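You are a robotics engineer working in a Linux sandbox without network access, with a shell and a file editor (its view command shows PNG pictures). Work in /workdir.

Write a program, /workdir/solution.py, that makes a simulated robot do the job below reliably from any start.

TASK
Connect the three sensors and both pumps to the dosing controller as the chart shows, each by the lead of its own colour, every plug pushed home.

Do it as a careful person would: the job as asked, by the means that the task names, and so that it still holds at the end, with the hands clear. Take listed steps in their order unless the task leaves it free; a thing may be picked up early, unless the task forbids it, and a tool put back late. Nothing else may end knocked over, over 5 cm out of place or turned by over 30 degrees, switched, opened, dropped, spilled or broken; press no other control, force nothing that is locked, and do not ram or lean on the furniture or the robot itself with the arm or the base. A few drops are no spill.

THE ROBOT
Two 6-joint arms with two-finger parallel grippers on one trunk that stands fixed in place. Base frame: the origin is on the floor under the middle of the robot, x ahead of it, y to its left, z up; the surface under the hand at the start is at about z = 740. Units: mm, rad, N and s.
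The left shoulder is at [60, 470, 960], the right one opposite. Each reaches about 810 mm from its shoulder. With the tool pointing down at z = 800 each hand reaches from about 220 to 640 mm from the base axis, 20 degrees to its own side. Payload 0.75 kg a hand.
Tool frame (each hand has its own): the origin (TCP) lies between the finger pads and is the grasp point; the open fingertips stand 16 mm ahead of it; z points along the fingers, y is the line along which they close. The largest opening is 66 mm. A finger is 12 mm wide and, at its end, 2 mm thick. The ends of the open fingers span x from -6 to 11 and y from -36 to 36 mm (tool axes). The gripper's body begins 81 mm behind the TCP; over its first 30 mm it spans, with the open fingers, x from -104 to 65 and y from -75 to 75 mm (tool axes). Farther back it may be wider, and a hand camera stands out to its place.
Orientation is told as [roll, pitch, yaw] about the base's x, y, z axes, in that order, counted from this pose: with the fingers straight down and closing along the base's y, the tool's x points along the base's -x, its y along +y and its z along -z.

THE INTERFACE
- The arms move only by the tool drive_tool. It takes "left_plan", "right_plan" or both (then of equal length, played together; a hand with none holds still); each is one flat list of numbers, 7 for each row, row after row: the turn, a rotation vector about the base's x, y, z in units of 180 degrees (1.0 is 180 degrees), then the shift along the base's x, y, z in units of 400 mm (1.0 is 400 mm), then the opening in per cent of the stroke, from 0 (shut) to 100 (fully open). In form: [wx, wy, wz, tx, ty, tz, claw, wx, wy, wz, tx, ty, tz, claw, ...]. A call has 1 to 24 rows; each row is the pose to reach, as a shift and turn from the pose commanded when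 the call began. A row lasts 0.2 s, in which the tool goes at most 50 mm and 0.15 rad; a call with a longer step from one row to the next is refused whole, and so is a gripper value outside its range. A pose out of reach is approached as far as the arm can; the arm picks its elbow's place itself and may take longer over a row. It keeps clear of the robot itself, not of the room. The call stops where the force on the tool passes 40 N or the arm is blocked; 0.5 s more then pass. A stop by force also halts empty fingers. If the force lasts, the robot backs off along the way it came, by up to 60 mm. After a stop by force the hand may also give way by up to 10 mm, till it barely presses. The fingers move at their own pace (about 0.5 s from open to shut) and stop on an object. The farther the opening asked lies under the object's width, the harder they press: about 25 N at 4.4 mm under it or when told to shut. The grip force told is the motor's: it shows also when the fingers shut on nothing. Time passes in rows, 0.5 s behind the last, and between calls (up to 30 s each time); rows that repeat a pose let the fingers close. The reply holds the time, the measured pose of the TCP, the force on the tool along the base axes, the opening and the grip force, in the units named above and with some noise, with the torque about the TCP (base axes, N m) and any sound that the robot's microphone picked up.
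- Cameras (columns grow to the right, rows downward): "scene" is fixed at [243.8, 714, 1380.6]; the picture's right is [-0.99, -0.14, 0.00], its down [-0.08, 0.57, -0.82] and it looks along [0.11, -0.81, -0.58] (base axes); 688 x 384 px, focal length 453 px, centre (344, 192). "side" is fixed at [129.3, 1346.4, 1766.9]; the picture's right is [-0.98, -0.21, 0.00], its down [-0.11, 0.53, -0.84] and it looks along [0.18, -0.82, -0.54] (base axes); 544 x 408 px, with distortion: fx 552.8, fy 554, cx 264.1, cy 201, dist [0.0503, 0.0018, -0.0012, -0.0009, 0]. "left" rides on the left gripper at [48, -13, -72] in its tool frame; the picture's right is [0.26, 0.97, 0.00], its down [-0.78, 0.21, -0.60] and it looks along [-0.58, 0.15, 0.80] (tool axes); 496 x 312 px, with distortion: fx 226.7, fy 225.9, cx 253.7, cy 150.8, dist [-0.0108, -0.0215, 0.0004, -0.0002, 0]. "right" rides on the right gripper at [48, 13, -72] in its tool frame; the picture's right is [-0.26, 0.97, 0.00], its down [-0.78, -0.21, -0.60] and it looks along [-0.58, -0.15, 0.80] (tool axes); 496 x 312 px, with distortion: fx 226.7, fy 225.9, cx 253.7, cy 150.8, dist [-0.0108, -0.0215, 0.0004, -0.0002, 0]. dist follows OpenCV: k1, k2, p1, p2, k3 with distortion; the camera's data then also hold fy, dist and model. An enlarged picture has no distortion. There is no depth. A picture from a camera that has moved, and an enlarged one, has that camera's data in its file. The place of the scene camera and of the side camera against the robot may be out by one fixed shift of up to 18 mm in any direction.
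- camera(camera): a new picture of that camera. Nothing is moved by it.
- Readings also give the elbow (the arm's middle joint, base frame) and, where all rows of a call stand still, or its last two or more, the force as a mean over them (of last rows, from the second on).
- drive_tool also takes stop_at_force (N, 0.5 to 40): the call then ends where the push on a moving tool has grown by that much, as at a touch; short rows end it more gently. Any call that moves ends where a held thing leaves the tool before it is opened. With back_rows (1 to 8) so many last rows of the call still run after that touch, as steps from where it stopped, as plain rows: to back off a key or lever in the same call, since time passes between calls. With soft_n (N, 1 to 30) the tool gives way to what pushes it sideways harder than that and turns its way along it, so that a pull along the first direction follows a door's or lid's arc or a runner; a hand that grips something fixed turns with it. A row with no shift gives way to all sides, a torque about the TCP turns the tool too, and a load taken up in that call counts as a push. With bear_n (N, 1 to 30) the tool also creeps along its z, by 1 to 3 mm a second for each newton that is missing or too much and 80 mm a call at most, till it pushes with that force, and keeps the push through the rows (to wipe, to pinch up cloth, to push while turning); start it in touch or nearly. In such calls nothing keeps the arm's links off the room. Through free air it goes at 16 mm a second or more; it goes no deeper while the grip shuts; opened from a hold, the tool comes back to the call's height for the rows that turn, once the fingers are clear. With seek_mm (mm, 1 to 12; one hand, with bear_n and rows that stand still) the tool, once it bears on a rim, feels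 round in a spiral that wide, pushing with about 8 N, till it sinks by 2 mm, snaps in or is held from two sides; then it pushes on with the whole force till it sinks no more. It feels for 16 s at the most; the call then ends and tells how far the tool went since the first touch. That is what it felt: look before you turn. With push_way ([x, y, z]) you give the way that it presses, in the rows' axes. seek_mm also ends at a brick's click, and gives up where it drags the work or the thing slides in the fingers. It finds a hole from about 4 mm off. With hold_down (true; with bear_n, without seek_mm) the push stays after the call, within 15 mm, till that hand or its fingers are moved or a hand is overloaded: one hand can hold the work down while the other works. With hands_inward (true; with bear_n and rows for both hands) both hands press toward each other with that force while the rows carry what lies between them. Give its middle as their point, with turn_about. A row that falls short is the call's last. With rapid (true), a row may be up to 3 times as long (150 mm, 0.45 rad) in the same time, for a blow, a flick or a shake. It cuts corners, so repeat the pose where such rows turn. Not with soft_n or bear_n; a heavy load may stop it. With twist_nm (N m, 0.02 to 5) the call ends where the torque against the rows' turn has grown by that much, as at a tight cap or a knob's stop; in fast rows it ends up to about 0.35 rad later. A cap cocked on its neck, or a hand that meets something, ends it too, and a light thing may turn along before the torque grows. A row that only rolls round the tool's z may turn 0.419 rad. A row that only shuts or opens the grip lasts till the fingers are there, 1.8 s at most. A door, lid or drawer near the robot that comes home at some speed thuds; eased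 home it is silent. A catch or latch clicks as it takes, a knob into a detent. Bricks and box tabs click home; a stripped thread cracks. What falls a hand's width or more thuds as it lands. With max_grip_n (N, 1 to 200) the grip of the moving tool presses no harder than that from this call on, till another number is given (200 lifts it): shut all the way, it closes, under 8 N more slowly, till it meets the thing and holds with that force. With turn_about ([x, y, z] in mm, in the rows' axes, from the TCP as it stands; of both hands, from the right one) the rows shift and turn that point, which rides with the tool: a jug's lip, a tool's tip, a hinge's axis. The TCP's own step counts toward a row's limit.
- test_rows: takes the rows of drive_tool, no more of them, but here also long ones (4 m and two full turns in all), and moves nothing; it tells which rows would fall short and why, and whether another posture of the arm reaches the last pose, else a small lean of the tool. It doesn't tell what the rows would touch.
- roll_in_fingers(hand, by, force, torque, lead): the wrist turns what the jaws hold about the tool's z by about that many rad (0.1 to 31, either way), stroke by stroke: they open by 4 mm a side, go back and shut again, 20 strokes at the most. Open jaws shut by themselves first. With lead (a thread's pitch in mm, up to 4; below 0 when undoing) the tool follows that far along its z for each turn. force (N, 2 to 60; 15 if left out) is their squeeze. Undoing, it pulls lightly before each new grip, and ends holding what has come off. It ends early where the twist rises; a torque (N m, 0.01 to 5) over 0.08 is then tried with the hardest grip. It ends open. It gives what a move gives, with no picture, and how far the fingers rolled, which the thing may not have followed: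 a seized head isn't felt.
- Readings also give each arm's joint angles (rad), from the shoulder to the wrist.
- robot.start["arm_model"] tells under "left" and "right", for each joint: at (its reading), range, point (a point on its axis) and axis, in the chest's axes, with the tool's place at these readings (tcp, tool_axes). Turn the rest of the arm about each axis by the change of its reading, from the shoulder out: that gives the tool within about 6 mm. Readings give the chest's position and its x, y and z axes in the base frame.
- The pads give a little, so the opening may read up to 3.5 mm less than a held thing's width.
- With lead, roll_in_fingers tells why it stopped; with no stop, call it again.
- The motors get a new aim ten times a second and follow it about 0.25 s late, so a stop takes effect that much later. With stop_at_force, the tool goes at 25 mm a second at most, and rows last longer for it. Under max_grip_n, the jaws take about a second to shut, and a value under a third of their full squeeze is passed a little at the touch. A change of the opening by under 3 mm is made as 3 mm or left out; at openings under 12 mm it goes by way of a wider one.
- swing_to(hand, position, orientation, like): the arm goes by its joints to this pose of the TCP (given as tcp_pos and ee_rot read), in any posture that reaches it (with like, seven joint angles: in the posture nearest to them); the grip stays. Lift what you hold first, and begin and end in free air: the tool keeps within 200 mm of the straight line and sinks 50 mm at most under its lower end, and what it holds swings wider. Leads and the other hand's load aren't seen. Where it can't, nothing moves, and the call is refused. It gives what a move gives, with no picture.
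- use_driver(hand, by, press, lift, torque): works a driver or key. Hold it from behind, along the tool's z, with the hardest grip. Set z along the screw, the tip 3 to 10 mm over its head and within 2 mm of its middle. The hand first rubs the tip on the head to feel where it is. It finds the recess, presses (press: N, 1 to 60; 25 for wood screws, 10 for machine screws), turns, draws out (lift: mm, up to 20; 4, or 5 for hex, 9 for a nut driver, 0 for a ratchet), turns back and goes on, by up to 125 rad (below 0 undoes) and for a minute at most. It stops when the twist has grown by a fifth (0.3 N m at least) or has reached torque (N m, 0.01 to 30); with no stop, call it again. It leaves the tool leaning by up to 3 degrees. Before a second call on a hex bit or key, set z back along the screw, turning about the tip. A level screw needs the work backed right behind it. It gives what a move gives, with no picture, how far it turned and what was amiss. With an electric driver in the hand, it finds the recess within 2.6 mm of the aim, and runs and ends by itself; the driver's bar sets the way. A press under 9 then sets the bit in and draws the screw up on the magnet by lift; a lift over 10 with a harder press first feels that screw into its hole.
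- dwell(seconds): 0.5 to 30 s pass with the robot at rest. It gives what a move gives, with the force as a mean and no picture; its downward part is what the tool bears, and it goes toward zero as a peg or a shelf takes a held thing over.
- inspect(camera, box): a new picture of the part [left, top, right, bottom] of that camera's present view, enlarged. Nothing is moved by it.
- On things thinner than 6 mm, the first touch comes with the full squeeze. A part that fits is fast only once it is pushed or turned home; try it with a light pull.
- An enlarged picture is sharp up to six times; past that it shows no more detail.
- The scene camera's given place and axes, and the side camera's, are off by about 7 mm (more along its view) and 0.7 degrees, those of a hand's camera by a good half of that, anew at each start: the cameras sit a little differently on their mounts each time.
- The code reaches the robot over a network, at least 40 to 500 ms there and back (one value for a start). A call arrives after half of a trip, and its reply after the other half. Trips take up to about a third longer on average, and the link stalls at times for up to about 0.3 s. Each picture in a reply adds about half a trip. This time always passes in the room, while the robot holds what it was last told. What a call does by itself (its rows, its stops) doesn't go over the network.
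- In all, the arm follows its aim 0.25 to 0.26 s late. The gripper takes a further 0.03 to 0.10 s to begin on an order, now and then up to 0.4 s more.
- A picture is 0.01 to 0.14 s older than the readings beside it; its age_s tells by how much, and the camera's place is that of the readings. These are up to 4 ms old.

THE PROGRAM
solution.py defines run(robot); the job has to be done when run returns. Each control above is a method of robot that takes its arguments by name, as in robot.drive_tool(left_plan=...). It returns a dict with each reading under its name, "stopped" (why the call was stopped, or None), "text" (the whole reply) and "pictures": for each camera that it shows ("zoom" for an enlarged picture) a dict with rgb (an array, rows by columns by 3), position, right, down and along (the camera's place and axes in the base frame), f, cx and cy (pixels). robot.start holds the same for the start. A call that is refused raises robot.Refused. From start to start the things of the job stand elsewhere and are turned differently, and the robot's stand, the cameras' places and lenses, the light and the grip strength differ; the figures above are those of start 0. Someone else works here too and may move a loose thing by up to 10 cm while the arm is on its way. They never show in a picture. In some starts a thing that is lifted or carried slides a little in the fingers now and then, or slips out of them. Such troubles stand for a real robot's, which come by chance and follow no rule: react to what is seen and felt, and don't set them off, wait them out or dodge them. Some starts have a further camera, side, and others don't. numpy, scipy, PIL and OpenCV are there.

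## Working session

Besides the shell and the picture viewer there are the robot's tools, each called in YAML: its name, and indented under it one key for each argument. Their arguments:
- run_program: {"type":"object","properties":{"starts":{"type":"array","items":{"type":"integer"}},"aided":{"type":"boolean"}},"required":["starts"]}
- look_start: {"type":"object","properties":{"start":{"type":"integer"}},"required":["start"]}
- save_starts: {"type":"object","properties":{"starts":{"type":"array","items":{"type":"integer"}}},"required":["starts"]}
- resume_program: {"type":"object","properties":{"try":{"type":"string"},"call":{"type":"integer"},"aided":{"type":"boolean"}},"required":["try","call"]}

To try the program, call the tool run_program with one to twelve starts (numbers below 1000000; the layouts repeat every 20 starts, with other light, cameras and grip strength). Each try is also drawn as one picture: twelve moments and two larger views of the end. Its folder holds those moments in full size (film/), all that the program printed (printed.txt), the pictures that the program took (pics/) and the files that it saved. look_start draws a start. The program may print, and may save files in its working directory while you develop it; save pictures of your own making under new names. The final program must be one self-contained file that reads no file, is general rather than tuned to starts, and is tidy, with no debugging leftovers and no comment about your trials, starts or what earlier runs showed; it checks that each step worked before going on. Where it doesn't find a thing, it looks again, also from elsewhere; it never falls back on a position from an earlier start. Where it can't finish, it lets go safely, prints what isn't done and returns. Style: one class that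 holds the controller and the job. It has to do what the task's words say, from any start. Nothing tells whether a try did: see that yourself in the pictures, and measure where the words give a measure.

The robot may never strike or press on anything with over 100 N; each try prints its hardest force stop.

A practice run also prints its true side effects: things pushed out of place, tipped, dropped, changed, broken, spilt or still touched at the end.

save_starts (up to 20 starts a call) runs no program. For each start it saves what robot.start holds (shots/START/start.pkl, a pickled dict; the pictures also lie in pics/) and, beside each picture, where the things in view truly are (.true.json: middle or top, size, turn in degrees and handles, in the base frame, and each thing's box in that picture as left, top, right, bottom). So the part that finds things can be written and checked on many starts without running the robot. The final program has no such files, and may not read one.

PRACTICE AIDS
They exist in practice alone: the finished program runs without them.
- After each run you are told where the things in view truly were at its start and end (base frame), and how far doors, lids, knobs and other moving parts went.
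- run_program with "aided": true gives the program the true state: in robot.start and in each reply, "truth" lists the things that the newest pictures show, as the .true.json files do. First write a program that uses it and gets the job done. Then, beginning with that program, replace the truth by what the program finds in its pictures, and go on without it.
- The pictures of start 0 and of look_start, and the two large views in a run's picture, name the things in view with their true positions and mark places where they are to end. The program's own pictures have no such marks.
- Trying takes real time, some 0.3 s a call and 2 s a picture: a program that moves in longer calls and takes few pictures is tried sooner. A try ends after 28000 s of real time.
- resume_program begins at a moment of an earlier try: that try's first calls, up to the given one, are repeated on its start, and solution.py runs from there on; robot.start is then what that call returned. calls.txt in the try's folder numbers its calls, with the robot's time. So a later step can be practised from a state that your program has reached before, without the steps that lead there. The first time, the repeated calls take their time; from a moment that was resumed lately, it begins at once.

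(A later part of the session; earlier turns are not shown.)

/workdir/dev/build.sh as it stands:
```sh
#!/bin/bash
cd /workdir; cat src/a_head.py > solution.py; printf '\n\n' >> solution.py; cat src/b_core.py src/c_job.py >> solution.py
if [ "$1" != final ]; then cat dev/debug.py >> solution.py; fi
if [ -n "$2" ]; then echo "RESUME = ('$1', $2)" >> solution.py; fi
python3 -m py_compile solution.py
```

View /workdir/dev/m.png

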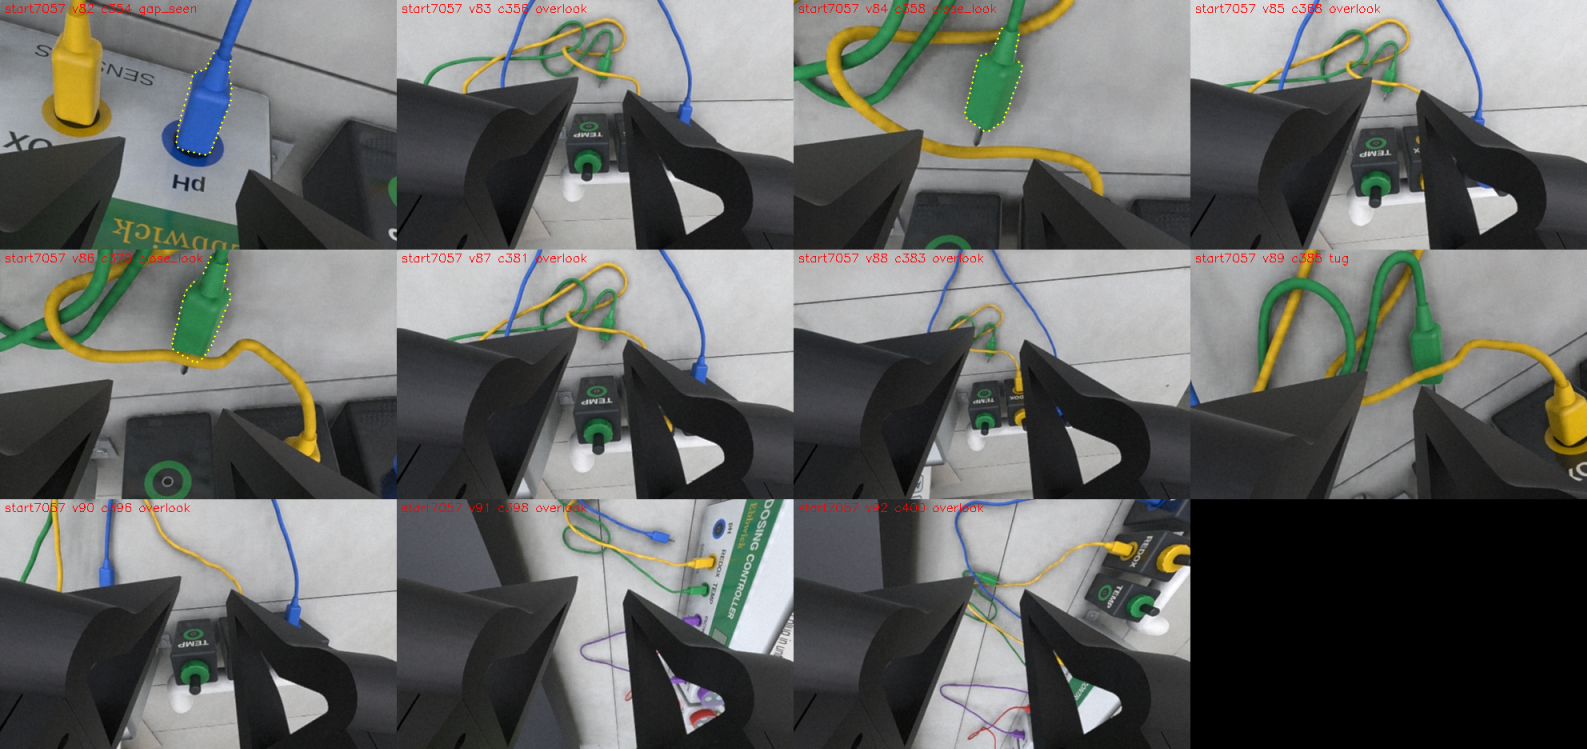

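```bash
cd /workdir && sed -n 75,340p src/a_head.py
```

```text
def inverse(frame):
    return np.linalg.inv(frame)


def carried(frame, points):
    """Points that are given in a frame, in the axes that the frame is given in."""
    return np.asarray(points, float) @ frame[:3, :3].T + frame[:3, 3]


def nudged(frame, change):
    """The frame shifted, and turned about its own origin, by six numbers in the outer axes."""
    result = frame.copy()
    result[:3, 3] += change[:3]
    result[:3, :3] = rotation(change[3:]) @ frame[:3, :3]
    return result


def change_between(start, end):
    """The six numbers that nudge one frame onto another."""
    return np.r_[end[:3, 3] - start[:3, 3], rotation_vector(end[:3, :3] @ start[:3, :3].T)]


def raised(frame, height):
    return pose(Z * height) @ frame


def heading(frame):
    return np.arctan2(frame[1, 0], frame[0, 0])


def wrapped(angle):
    return (angle + np.pi) % (2 * np.pi) - np.pi


def angle_about(axis, start, end):
    return np.arctan2(np.linalg.det([axis, start, end]), start @ end - (axis @ start) * (axis @ end))


def grid(xs, ys, zs):
    return np.array(list(itertools.product(xs, ys, zs)), float)


def cheapest(choices):
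    return min(choices, key=lambda choice: choice[0])


def forward(arm, joints):
    """The tool's pose at these joint angles."""
    chain = np.eye(4)
    for axis, point, turn in zip(arm.axes, arm.points, joints - arm.at):
        link = np.eye(4)
        link[:3, :3] = rotation(axis * turn)
        link[:3, 3] = point - link[:3, :3] @ point
        chain = chain @ link
    return chain @ arm.home


def backward(arm, tool):
    """The joint angles for a pose, in the arm's starting posture; None if out of reach."""
    axes, (_, shoulder, elbow, _, wrist, _) = arm.axes, arm.points
    moved = tool @ inverse(arm.home)
    upper, fore, goal = elbow - shoulder, wrist - elbow, carried(moved, wrist) - shoulder
    cosine = (goal @ goal - upper @ upper - fore @ fore) / (2 * np.sqrt((upper @ upper) * (fore @ fore)))
    if abs(cosine) > 1:
        return None
    turns = np.zeros(6)
    turns[0] = angle_about(axes[0], wrist - shoulder, goal)
    bend = angle_about(axes[2], upper, fore)
    turns[2] = np.sign(bend) * np.arccos(cosine) - bend
    swing, fold = rotation(axes[0] * turns[0]), rotation(axes[2] * turns[2])
    turns[1] = angle_about(axes[1], upper + fold @ fore, swing.T @ goal)
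    rest = (swing @ rotation(axes[1] * turns[1]) @ fold).T @ moved[:3, :3]
    aim = rest @ axes[5]
    bend = angle_about(axes[4], axes[3], axes[5])
    turns[4] = np.sign(bend) * np.arccos(np.clip(aim @ axes[3], -1, 1)) - bend
    nod = rotation(axes[4] * turns[4])
    turns[3] = angle_about(axes[3], nod @ axes[5], aim)
    turns[5] = angle_about(axes[5], axes[4], (rotation(axes[3] * turns[3]) @ nod).T @ rest @ axes[4])
    return wrapped(arm.at + turns)


def hand(position=(0, 0, 0), lean=0.0, tilt=0.0, yaw=0.0):
    """A tool pose with the fingers down, tilted forward, leant sideways and turned (degrees)."""
    return pose(position, roll=lean * DEG, yaw=yaw * DEG) @ pose(pitch=-tilt * DEG) @ FINGERS_DOWN


def grip_on_plug(lean, tilt, shift):
    """The tool's pose in a lying plug's frame, with the fingertips just over the table."""
    sine, cosine = np.sin(tilt * DEG), np.cos(tilt * DEG)
    height = 16 * cosine + max(8.6 * sine, -4 * sine) + (11 * abs(np.sin(lean * DEG)) - 6) / np.cos(lean * DEG)
    return pose(roll=lean * DEG) @ hand((shift - 2.5 + 2.5 * cosine - 10 * sine, 0, height), tilt=tilt)


def askew(width):
    """By how much a plug's body is rolled out of square with fingers that are this far apart."""
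    return np.interp(width, (13.2, 15.2, 15.9), (0, 24, 45)) * DEG


def squeezed(plug, width):
    """How a plug sits, in the tool frame, once the fingers have closed on it to this width."""
    axis = plug[:3, 0] * [1, 0, 1] / np.hypot(plug[0, 0], plug[2, 0])
    held = pose(plug[:3, 3] * [1, 0, 1])
    held[:3, :3] = np.c_[axis, Y, np.cross(axis, Y)]
    return held @ pose(roll=-np.copysign(askew(width), plug[1, 2]))


def hand_points(opening):
    """Points on the surface of the hand, each with the distance that it has to keep from things."""
    fingers = [(x, side * (opening / 2 + np.interp(z, (-81, -45, 15), (34, 26, 2))), z,
                np.interp(z, (-45, 0), (3, 0)))
               for z in range(15, -76, -9) for side in (1, -1)
               for x in (-5 - 0.22 * (15 - z), 2, 9 + 0.19 * (15 - z))]
    body = np.vstack([grid((-28, 0, 28), np.linspace(-70, 70, 11), (-81, -105)),
                      grid(np.linspace(-104, -48, 5), (-25, 0, 25), (-97, -130)),
                      grid((40, 63), (-15, 15), (-73, -95)),
                      grid((-40, 40), (-40, 40), (-130, -165, -200))])
    return np.vstack([fingers, np.c_[body, np.full(len(body), 5.0)]])


def stand_gap(points):
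    """How far points lie from the robot's stand and the feet of its arms."""
    x, y, z = points.T
    return np.minimum(np.maximum(x - STAND_FRONT, z - STAND_TOP),
                      np.maximum(np.hypot(x - FOOT[0], np.abs(y) - FOOT[1]) - FOOT_RADIUS, z - FOOT_TOP))


def jacobian(function, values, step=1e-5):
    """How the pose that the function gives changes with each of the values."""
    here = function(values)
    return np.array([change_between(here, function(values + d)) / step
                     for d in np.eye(len(values)) * step]).T


# ---------------------------------------------------------------- pictures

def white_of(rgb):
    """What a camera makes of white: the level of the bright pixels, in the hue of those not burnt out."""
    pixels = rgb.reshape(-1, 3)[::7] + 0.5
    level = np.percentile(pixels.mean(1), 78)
    pixels = pixels[pixels.max(1) < 250]
    pixels = pixels[pixels.mean(1) > 0.55 * level]
    return level * np.median(pixels / pixels.mean(1, keepdims=True), axis=0)


def tint(image, colour):
    """How much of the colour each white-balanced pixel has, and whether it is of that hue."""
    a = image[..., 0] - (image[..., 1] + image[..., 2]) / 2
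    b = 0.866 * (image[..., 1] - image[..., 2])
    cosine, sine = np.cos(HUE[colour] * DEG), np.sin(HUE[colour] * DEG)
    amount = a * cosine + b * sine
    return amount, (np.abs(b * cosine - a * sine) < 0.36 * amount) & (amount > 0.05)


def coloured(image, colour, saturation=0.27):
    """A mask of the pixels that have a lead's colour."""
    amount, of_hue = tint(image, colour)
    return of_hue & (amount > saturation * image.max(-1))


def project(view, points):
    """The pixels at which points are seen."""
    local = (np.asarray(points, float) - view.camera[:3, 3]) @ view.camera[:3, :3]
    return view.centre + view.f * local[..., :2] / np.maximum(local[..., 2:], 1.0)


def rays(view, pixels):
    """Directions through the pixels, scaled to unit depth."""
    flat = (np.asarray(pixels, float) - view.centre) / view.f
    return flat @ view.camera[:3, :2].T + view.camera[:3, 2]


def scale_at(view, point):
    """Pixels to a millimetre."""
    return view.f / max((point - view.camera[:3, 3]) @ view.camera[:3, 2], 1.0)


def in_picture(view, pixels, margin=2):
    size = np.array(view.image.shape[1::-1])
    return np.all((pixels >= margin) & (pixels < size - 1 - margin), axis=-1)


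def sampled(image, pixels):
    pixels = np.clip(pixels, -1e4, 1e4).astype(np.float32)
    return cv2.remap(image, pixels[..., 0], pixels[..., 1], cv2.INTER_LINEAR,
                     borderMode=cv2.BORDER_REPLICATE)


def edge_slopes(view, points, normals, pivot):
    """How far points move along their picture normals as they are shifted or turned about a pivot."""
    offsets = points - view.camera[:3, 3]
    depth = (offsets @ view.camera[:3, 2])[:, None]
    across = normals @ view.camera[:3, :2].T
    slope = view.f / depth * (across - (across * offsets).sum(1, keepdims=True) / depth * view.camera[:3, 2])
    return np.c_[slope, np.cross(points - pivot, slope)]


def robust_step(slopes, errors, information, drift, tolerance, noise):
    """The change that best explains the errors, given a prior; far outliers count for little."""
    step = np.zeros(len(drift))
    for width in np.array([4, 2, 1, 1]) * tolerance:
        weights = 1 / (1 + ((errors - slopes @ step) / width) ** 2) ** 2 / noise ** 2
        total = slopes.T @ (slopes * weights[:, None]) + information
        step = np.linalg.solve(total, slopes.T @ (weights * errors) - information @ drift)
    return step, total


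def whole_rings(view):
    """Coloured rings with a dark middle, as (colour, pixel, place judged from the size)."""
    found = []
    for colour in HUE:
        mask = coloured(view.image, colour, 0.25).astype(np.uint8)
        contours, tree = cv2.findContours(mask, cv2.RETR_CCOMP, cv2.CHAIN_APPROX_NONE)
        for index, hole in enumerate(contours):
            if tree[0, index, 3] < 0 or len(hole) < 10:
                continue
            rim = contours[tree[0, index, 3]]
            area = cv2.contourArea(rim)
            pixel, diameters, _ = cv2.fitEllipse(rim)
            if (min(diameters) < 7 or not 0.15 < cv2.contourArea(hole) / area < 0.8
                    or abs(np.pi * diameters[0] * diameters[1] / 4 / area - 1) > 0.06
                    or sampled(view.image, np.array([[pixel]])).mean() > 0.6):
                continue
            depth = 2 * RING_OUTER * view.f / max(diameters)
            found.append((colour, np.array(pixel), view.camera[:3, 3] + rays(view, pixel) * depth))
    return found


def ring_arcs(view, colour, socket, reach):
    """Where the middle of a ring's band is seen: (points of the ring, picture normals, pixels)."""
    angles = np.linspace(0, 2 * np.pi, 48, endpoint=False)
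    spokes = np.c_[0 * angles, np.cos(angles), np.sin(angles)]
    step = 0.125
    radii = RING_RADIUS + np.arange(-reach - 3, reach + 3, step)
    pixels = project(view, carried(socket, spokes[:, None] * radii[None, :, None]))
    profiles = sampled(view.image, pixels)
    amounts, good = tint(profiles, colour)[0], coloured(profiles, colour, 0.2)
    near = np.abs(radii - RING_RADIUS) < reach
    hits = []
    for spoke, amount, usable in zip(spokes, amounts, good & near & in_picture(view, pixels).all(1)[:, None]):
        if not usable.any():
            continue
        peak = np.argmax(amount * usable)
        low = np.nonzero(amount < amount[peak] / 2)[0]
        if not (low < peak).any() or not (low > peak).any():
            continue
        first, last = low[low < peak][-1], low[low > peak][0]
        inner = radii[first] + step * (amount[peak] / 2 - amount[first]) / (amount[first + 1] - amount[first])
        outer = radii[last] - step * (amount[peak] / 2 - amount[last]) / (amount[last - 1] - amount[last])
        if 2.6 < outer - inner < 4.4 + 2.5 / scale_at(view, socket[:3, 3]):
            hits.append(np.r_[spoke, (inner + outer) / 2])
    if len(hits) < 6:
        return np.zeros((0, 3)), np.zeros((0, 2)), np.zeros((0, 2))
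    spokes, radii = np.array(hits)[:, :3], np.array(hits)[:, 3:]
    points = carried(socket, spokes * RING_RADIUS)
    further = carried(socket, spokes * RING_RADIUS + 0.1 * np.cross(X, spokes))
    along = project(view, further) - project(view, points)
    normals = along[:, ::-1] * [1, -1] / np.linalg.norm(along, axis=1, keepdims=True)
    return points, normals, project(view, carried(socket, spokes * radii))


def plug_parts():
    """Surface points of a plug's convex parts: body, boot and the start of the cord."""
    a, b = np.meshgrid(*[np.linspace(0, np.pi / 2, 6)] * 2)
    corner = np.stack([np.cos(a) * np.cos(b), np.sin(a) * np.cos(b), np.sin(b)], -1).reshape(-1, 3)
```

```bash
cd /workdir && sed -n 340,600p src/a_head.py
```

```text
    corner = np.stack([np.cos(a) * np.cos(b), np.sin(a) * np.cos(b), np.sin(b)], -1).reshape(-1, 3)
    corner = (corner - 1) * ROUNDING + [HALF_LENGTH, HALF_WIDTH, HALF_WIDTH]
    angles = np.linspace(0, 2 * np.pi, 24, endpoint=False)

    def circle(behind, radius):
        return np.c_[0 * angles - HALF_LENGTH - behind, radius * np.cos(angles), radius * np.sin(angles)]

    return [np.vstack([corner * signs for signs in grid(*[(1, -1)] * 3)]),
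            np.vstack([circle(0, 4.45), circle(BOOT, 2.9)]),
            np.vstack([circle(BOOT, 2.0), circle(BOOT + 8, 2.4)])]


PLUG_PARTS = plug_parts()


def plug_outline(view, plug, count=70):
    """Points on the outline of a plug's body and boot, and their outward picture normals."""
    pixels = [project(view, carried(plug, part)).astype(np.float32) for part in PLUG_PARTS]
    hulls = [cv2.convexHull(p, returnPoints=False)[:, 0] for p in pixels]
    polygons = [p[hull] for p, hull in zip(pixels, hulls)]
    step = max(cv2.arcLength(polygons[0], True) / count, 0.05)
    points, normals = [], []
    for part in (0, 1):
        corners = PLUG_PARTS[part][hulls[part]]
        sides = np.roll(polygons[part], -1, 0) - polygons[part]
        lengths = np.linalg.norm(sides, axis=1) + 1e-9
        ends = np.cumsum(lengths)
        marks = np.arange(step / 2, ends[-1], step)
        side = np.searchsorted(ends, marks)
        share = (1 - (ends[side] - marks) / lengths[side])[:, None]
        free = np.array([all(cv2.pointPolygonTest(polygons[other], (float(u), float(v)), True) < -step / 2
                             for other in range(3) if other != part)
                         for u, v in polygons[part][side] + sides[side] * share], bool)
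        points.append((corners[side] * (1 - share) + np.roll(corners, -1, 0)[side] * share)[free])
        normals.append((sides[side, ::-1] * [1, -1] / lengths[side, None])[free])
    return carried(plug, np.vstack(points)), np.vstack(normals)


def colour_edges(view, colour, pixels, normals, reach):
    """How far along each normal the colour ends, and whether such an edge is there."""
    half = 5
    offsets = np.arange(-2 * reach - half - 2, 2 * reach + half + 3) / 2
    profiles = sampled(view.image, pixels[:, None] + normals[:, None] * offsets[None, :, None])
    inside = coloured(profiles, colour)
    ends = (inside[:, :-1] & ~inside[:, 1:])[:, half:-half]
    end = np.where(ends, np.abs(offsets[half:-half - 1]), 1e9).argmin(1)
    rows = np.arange(len(pixels))
    window = profiles[rows[:, None], end[:, None] + np.arange(2 * half + 2)]
    contrast = window[:, 0] - window[:, -1]
    axis = contrast - 0.75 * contrast.mean(1, keepdims=True)
    whole = np.maximum((contrast * axis).sum(1), 1e-6)
    shares = ((window - window[:, -1:]) * axis[:, None]).sum(2) / whole[:, None]
    found = offsets[end] + (np.clip(shares, 0, 1).sum(1) - 0.5) / 2
    valid = (ends[rows, end] & inside[rows, end] & ~inside[rows, end + 2 * half + 1]
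             & in_picture(view, pixels + normals * found[:, None]))
    return found, valid


def sharp_edges(view, colour, pixels, normals, reach):
    """How far along each normal the sharpest edge lies, and whether it has the colour inside it."""
    offsets = np.arange(-2 * reach - 3, 2 * reach + 4) / 2
    lines = pixels[:, None] + normals[:, None] * offsets[None, :, None]
    along = (normals[:, ::-1] * [1, -1])[:, None]
    profiles = np.mean([sampled(view.image, lines + along * shift) for shift in (-1, 0, 1)], axis=0)
    levels = np.sqrt(profiles)
    change = np.linalg.norm(levels[:, 4:] - levels[:, :-4], axis=2)
    peak = np.argmax(change[:, 1:-1] * np.exp(-0.5 * (offsets[3:-3] / reach) ** 2), axis=1) + 1
    rows = np.arange(len(pixels))
    before, top, after = (change[rows, peak + shift] for shift in (-1, 0, 1))
    curvature = np.maximum(4 * top - 2 * (before + after), 1e-6)
    found = offsets[peak + 2] + np.clip((after - before) / curvature, -1, 1) / 2
    edges = pixels + normals * found[:, None]
    inside = coloured(sampled(view.image, (edges - 4 * normals)[None])[0], colour)
    return found, inside & (top > 0.06) & in_picture(view, edges)


def fit_plug(view, colour, guess, spread, fine_edges=sharp_edges):
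    """A plug's pose from its outline, and the share of the outline that agrees with it.

    The spread tells how far it may be from the guess, along and about its own axes.
    """
    axes = np.kron(np.eye(2), guess[:3, :3])
    information = axes @ np.diag(np.array(spread, float) ** -2) @ axes.T
    plug = guess
    for reach in (5, 3, 2, 1.2, 0.8, 0.6, 0.4):
        scale = scale_at(view, plug[:3, 3])
        if not 0.2 < scale < 25:
            return guess, 0.0
        points, normals = plug_outline(view, plug)
        edges = fine_edges if reach < 1.5 and scale > 3 else colour_edges
        errors, valid = edges(view, colour, project(view, points), normals, max(2, int(reach * scale + 1)))
        slopes = edge_slopes(view, points, normals, plug[:3, 3])
        tolerance = max(0.5, reach * scale / 4)
        step, _ = robust_step(slopes[valid], errors[valid], information, change_between(guess, plug),
                              tolerance, 2 * tolerance)
        plug = nudged(plug, step)
    return plug, np.mean(valid & (np.abs(errors - slopes @ step) < max(0.8, 0.2 * scale)))


def outline_match(view, mask, plug, shifts, band=1.8):
    """For each shift of a plug, the share of its outline with colour inside and none outside."""
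    points, normals = plug_outline(view, plug, 30)
    pixels = project(view, points[None] + shifts[:, None])
    normals = normals * band * scale_at(view, plug[:3, 3])
    return np.mean(sampled(mask, pixels - normals) * (1 - sampled(mask, pixels + normals)), axis=1)


def right_way_round(view, mask, plug):
    """From 1, where there is colour behind a plug's body and none before it, to -1 for the reverse."""
    boot, pin = (project(view, carried(plug, np.outer(way * np.arange(19, 30), X))) for way in (-1, 1))
    return np.mean(sampled(mask, boot[None])) - np.mean(sampled(mask, pin[None]))


def plug_near(view, colour, mask, place):
    """The plug that best fits the colour round a place on the table: (score, pose, quality)."""
    def fitted(guess, slack):
        plug, quality = fit_plug(view, colour, guess, (8, 8, 3, slack, slack, 0.3), colour_edges)
        return quality + 0.15 * right_way_round(view, mask, plug) - slack / 2, plug, quality

    guesses = []
    for yaw in np.arange(24) * 15 * DEG:
        shifts = grid((-6, -3, 0, 3, 6), (-2, 0, 2), (0,)) @ rotation(Z * yaw).T
        match = outline_match(view, mask, pose(place, yaw=yaw), shifts)
        guesses.append((match.max(), yaw, place + shifts[match.argmax()]))
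    guesses.sort(key=lambda guess: -guess[0])
    opposite = next(g for g in guesses if abs(wrapped(g[1] - guesses[0][1])) > 100 * DEG)
    fits = [fitted(pose(at, yaw=yaw), 0.08) for match, yaw, at in (guesses[0], opposite) if match > 0.35]
    if fits and max(fit[2] for fit in fits) < 0.8 and scale_at(view, place) > 1.2:
        for _, flat, _ in list(fits):
            sight = (view.camera[:3, 3] - flat[:3, 3]) / (view.camera[2, 3] - flat[2, 3])
            for roll, pitch in itertools.product((0.35, -0.35), (0, 0.45)):
                middle = flat[:3, 3] + sight * (place[2] + 14 * pitch - flat[2, 3])
                fits.append(fitted(pose(middle, roll, pitch, heading(flat)), 0.25))
    return max(fits, key=lambda fit: fit[0], default=(0, None, 0))


def lying_plugs(view, colour, wanted):
    """The plugs of a colour that lie on the table at places that `wanted` accepts."""
    mask = coloured(view.image, colour, 0.3)
    thickness = cv2.distanceTransform(mask.astype(np.uint8), cv2.DIST_L2, 5)
    rows, columns = np.nonzero((thickness >= cv2.dilate(thickness, np.ones((5, 5)))) & (thickness > 2))
    directions = rays(view, np.c_[columns, rows])
    depths = (TABLE + 7 - view.camera[2, 3]) / np.minimum(directions[:, 2], -0.05)
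    places = view.camera[:3, 3] + directions * depths[:, None]
    radii = (thickness[rows, columns] - 0.5) * depths / view.f
    mask, tried, found = mask.astype(np.float32), [], []
    for index in np.argsort(-radii):
        place = places[index]
        if (4.3 < radii[index] < 15 and directions[index, 2] < -0.25 and wanted(place)
                and all(np.linalg.norm(place - other) > 14 for other in tried)):
            tried.append(place)
    fits = [plug_near(view, colour, mask, place) for place in tried]
    for _, plug, quality in sorted(fits, key=lambda fit: -fit[0]):
        if quality > 0.45 and all(np.linalg.norm(plug[:3, 3] - other.pose[:3, 3]) > 12 for other in found):
            found.append(Record(colour=colour, pose=plug, quality=quality, eye=view.camera[:3, 3]))
    return found


def uncovered(view, colour):
    """The view with the leads of other colours painted over by what lies beside them."""
    vivid = np.ptp(view.image, axis=2) > np.maximum(0.25 * view.image.max(2), 0.1)
    other = cv2.dilate((vivid & ~tint(view.image, colour)[1]).astype(np.uint8), np.ones((3, 3)))
    nearest = distance_transform_edt(other, return_distances=False, return_indices=True)
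    return Record(**{**vars(view), "image": view.image[tuple(nearest)]})


def share_seen(view, plug, sides, height):
    """How much of a slice through a lying plug's body shows the plug's own hue."""
    points = carried(plug.pose, grid(range(-12, 12), sides, (height,)))
    return tint(sampled(view.image, project(view, points)[None]), plug.colour)[1].mean()


def plugs_in(view, colour, wanted):
    """The lying plugs of a colour; if none shows plainly, those that other leads partly hide."""
    return (lying_plugs(view, colour, wanted)
            or [plug for plug in lying_plugs(uncovered(view, colour), colour, wanted)
                if share_seen(view, plug, range(-6, 7), 0) > 0.47])


def standing_plug(view, plug):
    """The best fit for a plug that seemed to lie flat from afar, should its cord hold it up on its pin."""
    place, fits = plug.pose[:3, 3], []
    sight = (plug.eye - place) / (plug.eye[2] - place[2])
    for pitch, turn, roll in grid((0.5, 0.8, 1.1), (0, 0.4, -0.4), (0, 0.5, -0.5)):
        middle = place + sight * (TABLE + 22 * np.sin(pitch) - place[2])
        guess = pose(middle, roll, pitch, heading(plug.pose) + turn)
        fits.append(fit_plug(view, plug.colour, guess, (8, 8, 5, 0.3, 0.3, 0.3), colour_edges))
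    best, quality = max(fits, key=lambda fit: fit[1])
    return Record(colour=plug.colour, pose=best, quality=quality, eye=view.camera[:3, 3])


def cord_behind(view, plug):
    """Bare places along the cord of a lying plug, as (length of cord, pose), as far as it can be followed."""
    mask = coloured(view.image, plug.colour).astype(np.float32)
    place = np.r_[carried(plug.pose, -X * (HALF_LENGTH + BOOT))[:2], TABLE + 3]
    course, turns, trail, hidden = heading(plug.pose), np.arange(-45, 46, 5) * DEG, [], 0
    for length in range(32, 352, 8):
        ways = -np.c_[np.cos(course + turns), np.sin(course + turns), 0 * turns]
        pixels = project(view, place + ways[:, None] * np.arange(2, 17, 2)[:, None])
        cover = (sampled(mask, pixels) * in_picture(view, pixels)).mean(1)
        best = np.argmax(cover - 0.1 * np.abs(turns))
        hidden = hidden + 1 if cover[best] < 0.35 else 0
        if hidden > 5:
            break
        course, place = course + turns[best], place + 8 * ways[best]
        if cover[best] > 0.6 and length % 16:
            trail.append((length, pose(place, yaw=course)))
    return trail


def cord_shift(far, near, colour, place):
    """How far a place on a cord, which may be off the table, truly lies from where the far view put it."""
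    sight = (far.camera[:3, 3] - place[:3, 3]) / (far.camera[2, 3] - place[2, 3])
    heights, asides, _ = grid(range(0, 46, 3), range(-4, 5), (0,)).T
    shifts = np.outer(heights, sight) + np.outer(asides, place[:3, 1])
    points = shifts[:, None] + carried(place, grid(range(-6, 7, 2), (-2, 0, 2), (0,)))
    cover = sampled(coloured(near.image, colour).astype(np.float32), project(near, points)).mean(1)
    return shifts[np.argmax(cover - heights / 200 - np.abs(asides) / 30)]


def cords_in(view):
    """A mask of all that has the colour of a lead."""
    return np.any([coloured(view.image, colour, 0.35) for colour in HUE], axis=0).astype(np.float32)


def note_room(view, cords, plug):
    """Notes whether a cord lies across a plug, and where the fingers fit best beside it."""
    def pixels(points):
        return project(view, carried(plug.pose, points))

    own = np.zeros(cords.shape, np.uint8)
    for part in PLUG_PARTS:
        cv2.fillConvexPoly(own, cv2.convexHull(pixels(part).round().astype(np.int32)), 1)
    own = cv2.dilate(own, np.ones((3, 3)), iterations=int(1 + 0.5 * scale_at(view, plug.pose[:3, 3])))
    own_cord = cords * coloured(view.image, plug.colour) * (1 - own)
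    flanks = np.array([pixels(grid(range(-12, 13), side * np.arange(10, 19), (2,))) for side in (1, -1)])
    plug.covered = (share_seen(view, plug, (-2, 0, 2), HALF_WIDTH) < 0.88
                    or sampled(own_cord, flanks).mean(1).min() > 0.08)
    sides = np.arange(7.5, 24, 1.5)
    points = grid(np.arange(-18, 19, 1.5), np.r_[-sides, sides], (-4,))
    taken = sampled(cords * (1 - own), pixels(points)[None])[0]
    choices = []
    for shift, opening in itertools.product((0, -3, -6, 3), (28, 24, 21)):
        swept = (np.clip((9 - np.abs(points[:, 0] - shift)) / 3, 0, 1)
                 * np.clip((opening / 2 + 6 - np.abs(points[:, 1])) / 3, 0, 1))
        choices.append((taken @ swept / 25 + abs(shift) / 30 + (28 - opening) / 50, shift, opening))
    plug.crowding, plug.shift, plug.opening = min(choices)


def other_lead_caught(view, colour, held, width):
    """Whether the cord of another lead runs between the fingers, over the plug that they hold."""
    points = carried(squeezed(held, 0), grid(range(-10, 13), np.linspace(-width / 2, width / 2, 9), (0,)))
    between = sampled(view.image, project(view, carried(view.tool, points - 5 * Z))[None])
    return np.any([coloured(between, other, 0.35) for other in HUE if other != colour], axis=0).mean() > 0.08


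def other_lead_lifted(views, colour, width):
    """Whether a grip is too wide for a plug alone, and another lead stays between the pads in all views."""
    points = grid(range(-8, 13), np.linspace(-width / 2, width / 2, 15), (0,))
    between = [sampled(view.image, project(view, carried(view.tool, points))[None]) for view in views]
    shares = [np.all([coloured(seen, other, 0.35) for seen in between], axis=0).mean()
```

```bash
cd /workdir && dev/build.sh final && cp solution.py dev/final_v9.py && rm -rf src_v9 && cp -r src src_v9 && wc -l solution.py && awk 'length>112' solution.py; grep -nE "open\(|pickle|dbg|truth|RESUME|import " solution.py; python3 -m pyflakes solution.py 2>&1 | head; md5sum solution.py
```

```text
1770 solution.py
7:import itertools
8:from collections import Counter
9:from types import SimpleNamespace as Record
11:import cv2
12:import numpy as np
13:from scipy.ndimage import distance_transform_edt
python3.13: No module named pyflakes
983ca5223bbb313c986b0b84bbb0ca83  solution.py
```

run_program:
  starts: [8000,8001,8002,8003,8004,8005,8006,8007,8008,8009]

```text
start 8000: the program ran to its end; ended at 619 s after 388 calls; force stops 0; side effects: none; picture: runs/060_start8000/film.png
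truly, at the start (base frame, mm): blue lead middle [322.0, 122.0, 744.0]; blue plug middle [255.0, -3.0, 747.0], turned 136.0 degrees; blue plug middle [294.0, -11.0, 747.0], turned -164.0 degrees; yellow lead middle [344.0, 140.0, 745.0]; yellow plug middle [347.0, 0.0, 747.0], turned -61.0 degrees; yellow plug middle [385.0, 7.0, 747.0], turned -67.0 degrees; green lead middle [400.0, 178.0, 745.0]; green plug middle [438.0, 44.0, 747.0], turned 14.0 degrees; green plug middle [477.0, 61.0, 747.0], turned 26.0 degrees; purple lead middle [377.0, -227.0, 743.0]; purple plug middle [314.0, -103.0, 747.0], turned 117.0 degrees; purple plug middle [353.0, -94.0, 747.0], turned -50.0 degrees; red lead middle [438.0, -288.0, 744.0]; red plug middle [439.0, -151.0, 747.0], turned -129.0 degrees; red plug middle [478.0, -157.0, 747.0], turned 177.0 degrees
truly, at the end (base frame, mm): blue lead middle [422.0, 188.0, 778.0]; blue plug middle [518.0, 100.0, 785.0], turned 87.0 degrees; blue plug middle [518.0, 325.0, 785.0], turned 91.0 degrees; yellow lead middle [418.0, 167.0, 776.0]; yellow plug middle [518.0, 55.0, 785.0], turned 90.0 degrees; yellow plug middle [518.0, 262.0, 785.0], turned 94.0 degrees; green lead middle [416.0, 147.0, 766.0]; green plug middle [518.0, 10.0, 785.0], turned 90.0 degrees; green plug middle [518.0, 199.0, 785.0], turned -128.0 degrees; purple lead middle [387.0, -130.0, 762.0]; purple plug middle [515.0, -50.0, 786.0], turned 101.0 degrees; purple plug middle [516.0, -210.0, 785.0], turned -39.0 degrees; red lead middle [394.0, -208.0, 761.0]; red plug middle [515.0, -100.0, 785.0], turned -158.0 degrees; red plug middle [515.0, -305.0, 785.0], turned 149.0 degrees
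all ten plugs are home

start 8001: the program ran to its end; ended at 670 s after 454 calls; force stops 2, the hardest at 40 N; side effects: none; picture: runs/060_start8001/film.png
truly, at the start (base frame, mm): blue lead middle [354.0, 343.0, 743.0]; blue plug middle [305.0, 212.0, 747.0], turned -129.0 degrees; blue plug middle [344.0, 204.0, 747.0], turned -100.0 degrees; yellow lead middle [459.0, 349.0, 743.0]; yellow plug middle [392.0, 227.0, 747.0], turned -96.0 degrees; yellow plug middle [429.0, 213.0, 747.0], turned -82.0 degrees; green lead middle [561.0, 267.0, 779.0]; green plug middle [499.0, 163.0, 747.0], turned 172.0 degrees; purple lead middle [350.0, -136.0, 744.0]; purple plug middle [368.0, -1.0, 747.0], turned 17.0 degrees; purple plug middle [407.0, -10.0, 747.0], turned -120.0 degrees; red lead middle [396.0, -31.0, 743.0]; red plug middle [420.0, 105.0, 747.0], turned 69.0 degrees; red plug middle [457.0, 90.0, 747.0], turned -105.0 degrees
truly, at the end (base frame, mm): blue lead middle [444.0, 304.0, 762.0]; blue plug middle [568.0, 200.0, 785.0], turned -120.0 degrees; blue plug middle [568.0, 425.0, 785.0], turned -113.0 degrees; yellow lead middle [455.0, 264.0, 763.0]; yellow plug middle [568.0, 155.0, 785.0], turned 167.0 degrees; yellow plug middle [568.0, 362.0, 785.0], turned -73.0 degrees; green lead middle [463.0, 238.0, 762.0]; green plug middle [568.0, 110.0, 785.0], turned -91.0 degrees; green plug middle [568.0, 299.0, 785.0], turned -162.0 degrees; purple lead middle [439.0, -50.0, 765.0]; purple plug middle [565.0, 51.0, 785.0], turned -92.0 degrees; purple plug middle [566.0, -110.0, 785.0], turned 90.0 degrees; red lead middle [486.0, -116.0, 769.0]; red plug middle [565.0, 0.0, 785.0], turned -90.0 degrees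; red plug middle [566.0, -205.0, 785.0], turned 88.0 degrees
all ten plugs are home

start 8002: the program ran to its end; ended at 587 s after 376 calls; force stops 1, the hardest at 40 N; side effects: none; picture: runs/060_start8002/film.png
truly, at the start (base frame, mm): blue lead middle [314.0, 190.0, 743.0]; blue plug middle [257.0, 62.0, 747.0], turned -131.0 degrees; blue plug middle [296.0, 52.0, 747.0], turned 142.0 degrees; yellow lead middle [397.0, 246.0, 743.0]; yellow plug middle [357.0, 115.0, 747.0], turned -92.0 degrees; yellow plug middle [393.0, 104.0, 747.0], turned 88.0 degrees; green lead middle [434.0, 147.0, 743.0]; green plug middle [420.0, 6.0, 747.0], turned -141.0 degrees; green plug middle [459.0, 16.0, 747.0], turned -115.0 degrees; purple lead middle [391.0, -184.0, 743.0]; purple plug middle [302.0, -81.0, 747.0], turned 0.0 degrees; purple plug middle [335.0, -59.0, 747.0], turned 9.0 degrees; red lead middle [506.0, -173.0, 780.0]; red plug middle [444.0, -68.0, 747.0], turned 20.0 degrees; red plug middle [481.0, -51.0, 747.0], turned 23.0 degrees
truly, at the end (base frame, mm): blue lead middle [400.0, 213.0, 758.0]; blue plug middle [518.0, 100.0, 785.0], turned 56.0 degrees; blue plug middle [518.0, 325.0, 785.0], turned -13.0 degrees; yellow lead middle [395.0, 167.0, 759.0]; yellow plug middle [518.0, 55.0, 785.0], turned 87.0 degrees; yellow plug middle [518.0, 262.0, 785.0], turned -145.0 degrees; green lead middle [415.0, 148.0, 762.0]; green plug middle [518.0, 10.0, 785.0], turned 90.0 degrees; green plug middle [518.0, 199.0, 785.0], turned 71.0 degrees; purple lead middle [391.0, -130.0, 764.0]; purple plug middle [516.0, -50.0, 785.0], turned 97.0 degrees; purple plug middle [516.0, -210.0, 785.0], turned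 -107.0 degrees; red lead middle [448.0, -242.0, 767.0]; red plug middle [516.0, -100.0, 785.0], turned -90.0 degrees; red plug middle [516.0, -305.0, 785.0], turned 160.0 degrees
all ten plugs are home

start 8003: the program ran to its end; ended at 493 s after 388 calls; force stops 2, the hardest at 40 N; side effects: none; picture: runs/060_start8003/film.png
truly, at the start (base frame, mm): blue lead middle [390.0, 69.0, 748.0]; blue plug middle [295.0, -31.0, 747.0], turned 53.0 degrees; blue plug middle [328.0, -54.0, 747.0], turned 42.0 degrees; yellow lead middle [306.0, 219.0, 743.0]; yellow plug middle [335.0, 83.0, 747.0], turned -52.0 degrees; yellow plug middle [372.0, 96.0, 747.0], turned -163.0 degrees; green lead middle [454.0, 158.0, 743.0]; green plug middle [452.0, 19.0, 747.0], turned 104.0 degrees; green plug middle [492.0, 24.0, 747.0], turned -78.0 degrees; purple lead middle [321.0, -290.0, 743.0]; purple plug middle [294.0, -156.0, 747.0], turned -29.0 degrees; purple plug middle [334.0, -154.0, 747.0], turned -21.0 degrees; red lead middle [390.0, -191.0, 743.0]; red plug middle [426.0, -56.0, 747.0], turned 67.0 degrees; red plug middle [458.0, -80.0, 747.0], turned 24.0 degrees
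truly, at the end (base frame, mm): blue lead middle [439.0, 169.0, 775.0]; blue plug middle [518.0, 50.0, 785.0], turned 89.0 degrees; blue plug middle [518.0, 275.0, 785.0], turned 85.0 degrees; yellow lead middle [391.0, 109.0, 764.0]; yellow plug middle [518.0, 5.0, 785.0], turned 90.0 degrees; yellow plug middle [518.0, 212.0, 785.0], turned 27.0 degrees; green lead middle [403.0, 94.0, 766.0]; green plug middle [518.0, -40.0, 785.0], turned 90.0 degrees; green plug middle [518.0, 149.0, 785.0], turned -102.0 degrees; purple lead middle [387.0, -181.0, 762.0]; purple plug middle [516.0, -99.0, 785.0], turned -145.0 degrees; purple plug middle [516.0, -260.0, 785.0], turned 179.0 degrees; red lead middle [395.0, -271.0, 761.0]; red plug middle [516.0, -150.0, 785.0], turned -151.0 degrees; red plug middle [516.0, -355.0, 785.0], turned -90.0 degrees
all ten plugs are home

start 8004: the program ran to its end; ended at 599 s after 400 calls; force stops 1, the hardest at 40 N; side effects: none; picture: runs/060_start8004/film.png
truly, at the start (base frame, mm): blue lead middle [313.0, 72.0, 745.0]; blue plug middle [207.0, -18.0, 747.0], turned 52.0 degrees; blue plug middle [239.0, -42.0, 747.0], turned 40.0 degrees; yellow lead middle [255.0, 273.0, 743.0]; yellow plug middle [304.0, 142.0, 747.0], turned -63.0 degrees; yellow plug middle [339.0, 162.0, 747.0], turned -64.0 degrees; green lead middle [440.0, 132.0, 743.0]; green plug middle [380.0, 17.0, 747.0], turned -113.0 degrees; green plug middle [411.0, -7.0, 747.0], turned 83.0 degrees; purple lead middle [389.0, -283.0, 743.0]; purple plug middle [381.0, -145.0, 747.0], turned -16.0 degrees; purple plug middle [421.0, -149.0, 747.0], turned 23.0 degrees; red lead middle [379.0, -216.0, 743.0];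 red plug middle [355.0, -83.0, 747.0], turned -175.0 degrees; red plug middle [394.0, -79.0, 747.0], turned 178.0 degrees
truly, at the end (base frame, mm): blue lead middle [396.0, 198.0, 769.0]; blue plug middle [468.0, 100.0, 785.0], turned -113.0 degrees; blue plug middle [468.0, 325.0, 785.0], turned -85.0 degrees; yellow lead middle [342.0, 160.0, 760.0]; yellow plug middle [468.0, 55.0, 785.0], turned -101.0 degrees; yellow plug middle [468.0, 262.0, 785.0], turned 100.0 degrees; green lead middle [410.0, 129.0, 763.0]; green plug middle [468.0, 10.0, 785.0], turned 93.0 degrees; green plug middle [468.0, 199.0, 785.0], turned -78.0 degrees; purple lead middle [337.0, -130.0, 762.0]; purple plug middle [466.0, -50.0, 785.0], turned 94.0 degrees; purple plug middle [466.0, -210.0, 785.0], turned -58.0 degrees; red lead middle [355.0, -206.0, 766.0]; red plug middle [466.0, -100.0, 785.0], turned -108.0 degrees; red plug middle [466.0, -305.0, 785.0], turned -95.0 degrees
all ten plugs are home

start 8005: the program ran to its end; ended at 504 s after 365 calls; force stops 0; side effects: none; picture: runs/060_start8005/film.png
truly, at the start (base frame, mm): blue lead middle [298.0, 221.0, 743.0]; blue plug middle [276.0, 85.0, 747.0], turned -170.0 degrees; blue plug middle [316.0, 81.0, 747.0], turned 101.0 degrees; yellow lead middle [380.0, 314.0, 743.0]; yellow plug middle [332.0, 184.0, 747.0], turned -88.0 degrees; yellow plug middle [371.0, 175.0, 747.0], turned -73.0 degrees; green lead middle [460.0, 185.0, 743.0]; green plug middle [419.0, 56.0, 747.0], turned -134.0 degrees; green plug middle [457.0, 43.0, 747.0], turned 87.0 degrees; purple lead middle [385.0, -249.0, 743.0]; purple plug middle [339.0, -119.0, 747.0], turned -21.0 degrees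; purple plug middle [379.0, -112.0, 747.0], turned 5.0 degrees; red lead middle [406.0, -141.0, 743.0]; red plug middle [367.0, -8.0, 747.0], turned 120.0 degrees; red plug middle [405.0, -21.0, 747.0], turned 20.0 degrees
truly, at the end (base frame, mm): blue lead middle [393.0, 260.0, 764.0]; blue plug middle [518.0, 150.0, 785.0], turned -57.0 degrees; blue plug middle [518.0, 375.0, 785.0], turned -79.0 degrees; yellow lead middle [392.0, 206.0, 764.0]; yellow plug middle [518.0, 105.0, 785.0], turned 91.0 degrees; yellow plug middle [518.0, 312.0, 785.0], turned -88.0 degrees; green lead middle [437.0, 208.0, 772.0]; green plug middle [518.0, 60.0, 785.0], turned 91.0 degrees; green plug middle [518.0, 249.0, 785.0], turned -133.0 degrees; purple lead middle [387.0, -83.0, 762.0]; purple plug middle [516.0, 0.0, 785.0], turned 94.0 degrees; purple plug middle [516.0, -160.0, 785.0], turned -158.0 degrees; red lead middle [451.0, -194.0, 766.0]; red plug middle [516.0, -50.0, 785.0], turned 94.0 degrees; red plug middle [516.0, -255.0, 786.0], turned -159.0 degrees
all ten plugs are home

start 8006: the program ran to its end; ended at 582 s after 433 calls; force stops 1, the hardest at 40 N; side effects: none; picture: runs/060_start8006/film.png
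truly, at the start (base frame, mm): blue lead middle [441.0, 344.0, 743.0]; blue plug middle [412.0, 207.0, 747.0], turned -120.0 degrees; blue plug middle [452.0, 205.0, 747.0], turned -82.0 degrees; yellow lead middle [289.0, 238.0, 743.0]; yellow plug middle [318.0, 101.0, 747.0], turned -55.0 degrees; yellow plug middle [356.0, 115.0, 747.0], turned -40.0 degrees; green lead middle [469.0, 188.0, 743.0]; green plug middle [450.0, 56.0, 747.0], turned -117.0 degrees; green plug middle [489.0, 47.0, 747.0], turned 23.0 degrees; purple lead middle [268.0, -187.0, 743.0]; purple plug middle [335.0, -69.0, 747.0], turned -123.0 degrees; purple plug middle [367.0, -91.0, 747.0], turned 52.0 degrees; red lead middle [313.0, -99.0, 744.0]; red plug middle [362.0, 25.0, 747.0], turned -86.0 degrees; red plug middle [401.0, 11.0, 747.0], turned 61.0 degrees
truly, at the end (base frame, mm): blue lead middle [406.0, 259.0, 763.0]; blue plug middle [518.0, 150.0, 785.0], turned -94.0 degrees; blue plug middle [518.0, 375.0, 785.0], turned -90.0 degrees; yellow lead middle [391.0, 218.0, 764.0]; yellow plug middle [518.0, 105.0, 785.0], turned 138.0 degrees; yellow plug middle [518.0, 312.0, 785.0], turned 109.0 degrees; green lead middle [421.0, 203.0, 763.0]; green plug middle [518.0, 61.0, 785.0], turned 90.0 degrees; green plug middle [518.0, 249.0, 785.0], turned 107.0 degrees; purple lead middle [388.0, -77.0, 761.0]; purple plug middle [516.0, 0.0, 785.0], turned 89.0 degrees; purple plug middle [516.0, -160.0, 785.0], turned -148.0 degrees; red lead middle [391.0, -158.0, 762.0]; red plug middle [516.0, -50.0, 785.0], turned 91.0 degrees; red plug middle [516.0, -255.0, 785.0], turned 144.0 degrees
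all ten plugs are home

start 8007: the program ran to its end; ended at 714 s after 428 calls; force stops 0; side effects: none; picture: runs/060_start8007/film.png
truly, at the start (base frame, mm): blue lead middle [292.0, 282.0, 743.0]; blue plug middle [254.0, 148.0, 747.0], turned -172.0 degrees; blue plug middle [294.0, 142.0, 747.0], turned 95.0 degrees; yellow lead middle [285.0, 147.0, 747.0]; yellow plug middle [292.0, 9.0, 747.0], turned 123.0 degrees; yellow plug middle [331.0, 17.0, 747.0], turned 96.0 degrees; green lead middle [418.0, 181.0, 743.0]; green plug middle [416.0, 41.0, 747.0], turned -95.0 degrees; green plug middle [456.0, 46.0, 747.0], turned -76.0 degrees; purple lead middle [274.0, -261.0, 743.0]; purple plug middle [316.0, -130.0, 747.0], turned -58.0 degrees; purple plug middle [352.0, -148.0, 747.0], turned -50.0 degrees; red lead middle [367.0, -245.0, 743.0]; red plug middle [420.0, -118.0, 747.0], turned -124.0 degrees; red plug middle [455.0, -139.0, 747.0], turned -131.0 degrees
truly, at the end (base frame, mm): blue lead middle [396.0, 218.0, 762.0]; blue plug middle [518.0, 100.0, 785.0], turned 93.0 degrees; blue plug middle [518.0, 325.0, 785.0], turned -99.0 degrees; yellow lead middle [391.0, 159.0, 763.0]; yellow plug middle [518.0, 55.0, 785.0], turned 90.0 degrees; yellow plug middle [518.0, 262.0, 785.0], turned 161.0 degrees; green lead middle [390.0, 107.0, 761.0]; green plug middle [518.0, 10.0, 785.0], turned 91.0 degrees; green plug middle [518.0, 199.0, 785.0], turned -94.0 degrees; purple lead middle [388.0, -128.0, 762.0]; purple plug middle [516.0, -50.0, 785.0], turned 93.0 degrees; purple plug middle [516.0, -210.0, 785.0], turned 122.0 degrees; red lead middle [391.0, -204.0, 761.0]; red plug middle [516.0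, -100.0, 785.0], turned -67.0 degrees; red plug middle [516.0, -305.0, 785.0], turned -82.0 degrees
all ten plugs are home

start 8008: the program ran to its end; ended at 517 s after 395 calls; force stops 0; side effects: none; picture: runs/060_start8008/film.png
truly, at the start (base frame, mm): blue lead middle [308.0, 136.0, 743.0]; blue plug middle [300.0, 0.0, 747.0], turned 151.0 degrees; blue plug middle [340.0, -2.0, 747.0], turned 141.0 degrees; yellow lead middle [452.0, 219.0, 745.0]; yellow plug middle [346.0, 131.0, 747.0], turned -108.0 degrees; yellow plug middle [377.0, 99.0, 747.0], turned -123.0 degrees; green lead middle [469.0, 186.0, 743.0]; green plug middle [435.0, 46.0, 747.0], turned 13.0 degrees; green plug middle [473.0, 51.0, 747.0], turned -18.0 degrees; purple lead middle [279.0, -216.0, 743.0]; purple plug middle [319.0, -85.0, 747.0], turned -58.0 degrees; purple plug middle [355.0, -102.0, 747.0], turned -49.0 degrees; red lead middle [484.0, -205.0, 743.0]; red plug middle [445.0, -79.0, 747.0], turned 119.0 degrees; red plug middle [483.0, -66.0, 747.0], turned 96.0 degrees
truly, at the end (base frame, mm): blue lead middle [394.0, 207.0, 762.0]; blue plug middle [518.0, 100.0, 785.0], turned -42.0 degrees; blue plug middle [518.0, 325.0, 785.0], turned -46.0 degrees; yellow lead middle [459.0, 192.0, 764.0]; yellow plug middle [518.0, 55.0, 785.0], turned 90.0 degrees; yellow plug middle [518.0, 262.0, 785.0], turned 43.0 degrees; green lead middle [458.0, 162.0, 760.0]; green plug middle [518.0, 10.0, 785.0], turned 90.0 degrees; green plug middle [518.0, 199.0, 785.0], turned 100.0 degrees; purple lead middle [387.0, -133.0, 763.0]; purple plug middle [516.0, -50.0, 785.0], turned 91.0 degrees; purple plug middle [516.0, -210.0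, 785.0], turned -115.0 degrees; red lead middle [451.0, -242.0, 773.0]; red plug middle [516.0, -100.0, 785.0], turned 106.0 degrees; red plug middle [516.0, -305.0, 785.0], turned -88.0 degrees
all ten plugs are home

start 8009: the program ran to its end; ended at 543 s after 398 calls; force stops 2, the hardest at 40 N; side effects: none; picture: runs/060_start8009/film.png
truly, at the start (base frame, mm): blue lead middle [338.0, 195.0, 747.0]; blue plug middle [254.0, 85.0, 747.0], turned 55.0 degrees; blue plug middle [289.0, 66.0, 747.0], turned -107.0 degrees; yellow lead middle [323.0, 278.0, 743.0]; yellow plug middle [346.0, 141.0, 747.0], turned -167.0 degrees; yellow plug middle [383.0, 152.0, 747.0], turned -49.0 degrees; green lead middle [387.0, 148.0, 743.0]; green plug middle [434.0, 15.0, 747.0], turned -161.0 degrees; green plug middle [468.0, 36.0, 747.0], turned -122.0 degrees; purple lead middle [278.0, -158.0, 743.0]; purple plug middle [325.0, -29.0, 747.0], turned -60.0 degrees; purple plug middle [360.0, -48.0, 747.0], turned -52.0 degrees; red lead middle [403.0, -252.0, 743.0]; red plug middle [446.0, -122.0, 747.0], turned -120.0 degrees; red plug middle [482.0, -140.0, 747.0], turned -127.0 degrees
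truly, at the end (base frame, mm): blue lead middle [392.0, 215.0, 766.0]; blue plug middle [518.0, 100.0, 785.0], turned 90.0 degrees; blue plug middle [518.0, 325.0, 785.0], turned -143.0 degrees; yellow lead middle [393.0, 158.0, 760.0]; yellow plug middle [518.0, 55.0, 785.0], turned 90.0 degrees; yellow plug middle [518.0, 262.0, 785.0], turned -93.0 degrees; green lead middle [398.0, 133.0, 760.0]; green plug middle [518.0, 10.0, 785.0], turned 90.0 degrees; green plug middle [518.0, 199.0, 785.0], turned -89.0 degrees; purple lead middle [387.0, -131.0, 763.0]; purple plug middle [516.0, -50.0, 785.0], turned 90.0 degrees; purple plug middle [516.0, -210.0, 785.0], turned 159.0 degrees; red lead middle [391.0, -204.0, 762.0]; red plug middle [516.0, -100.0, 785.0], turned -109.0 degrees; red plug middle [516.0, -305.0, 785.0], turned 128.0 degrees
all ten plugs are home
```

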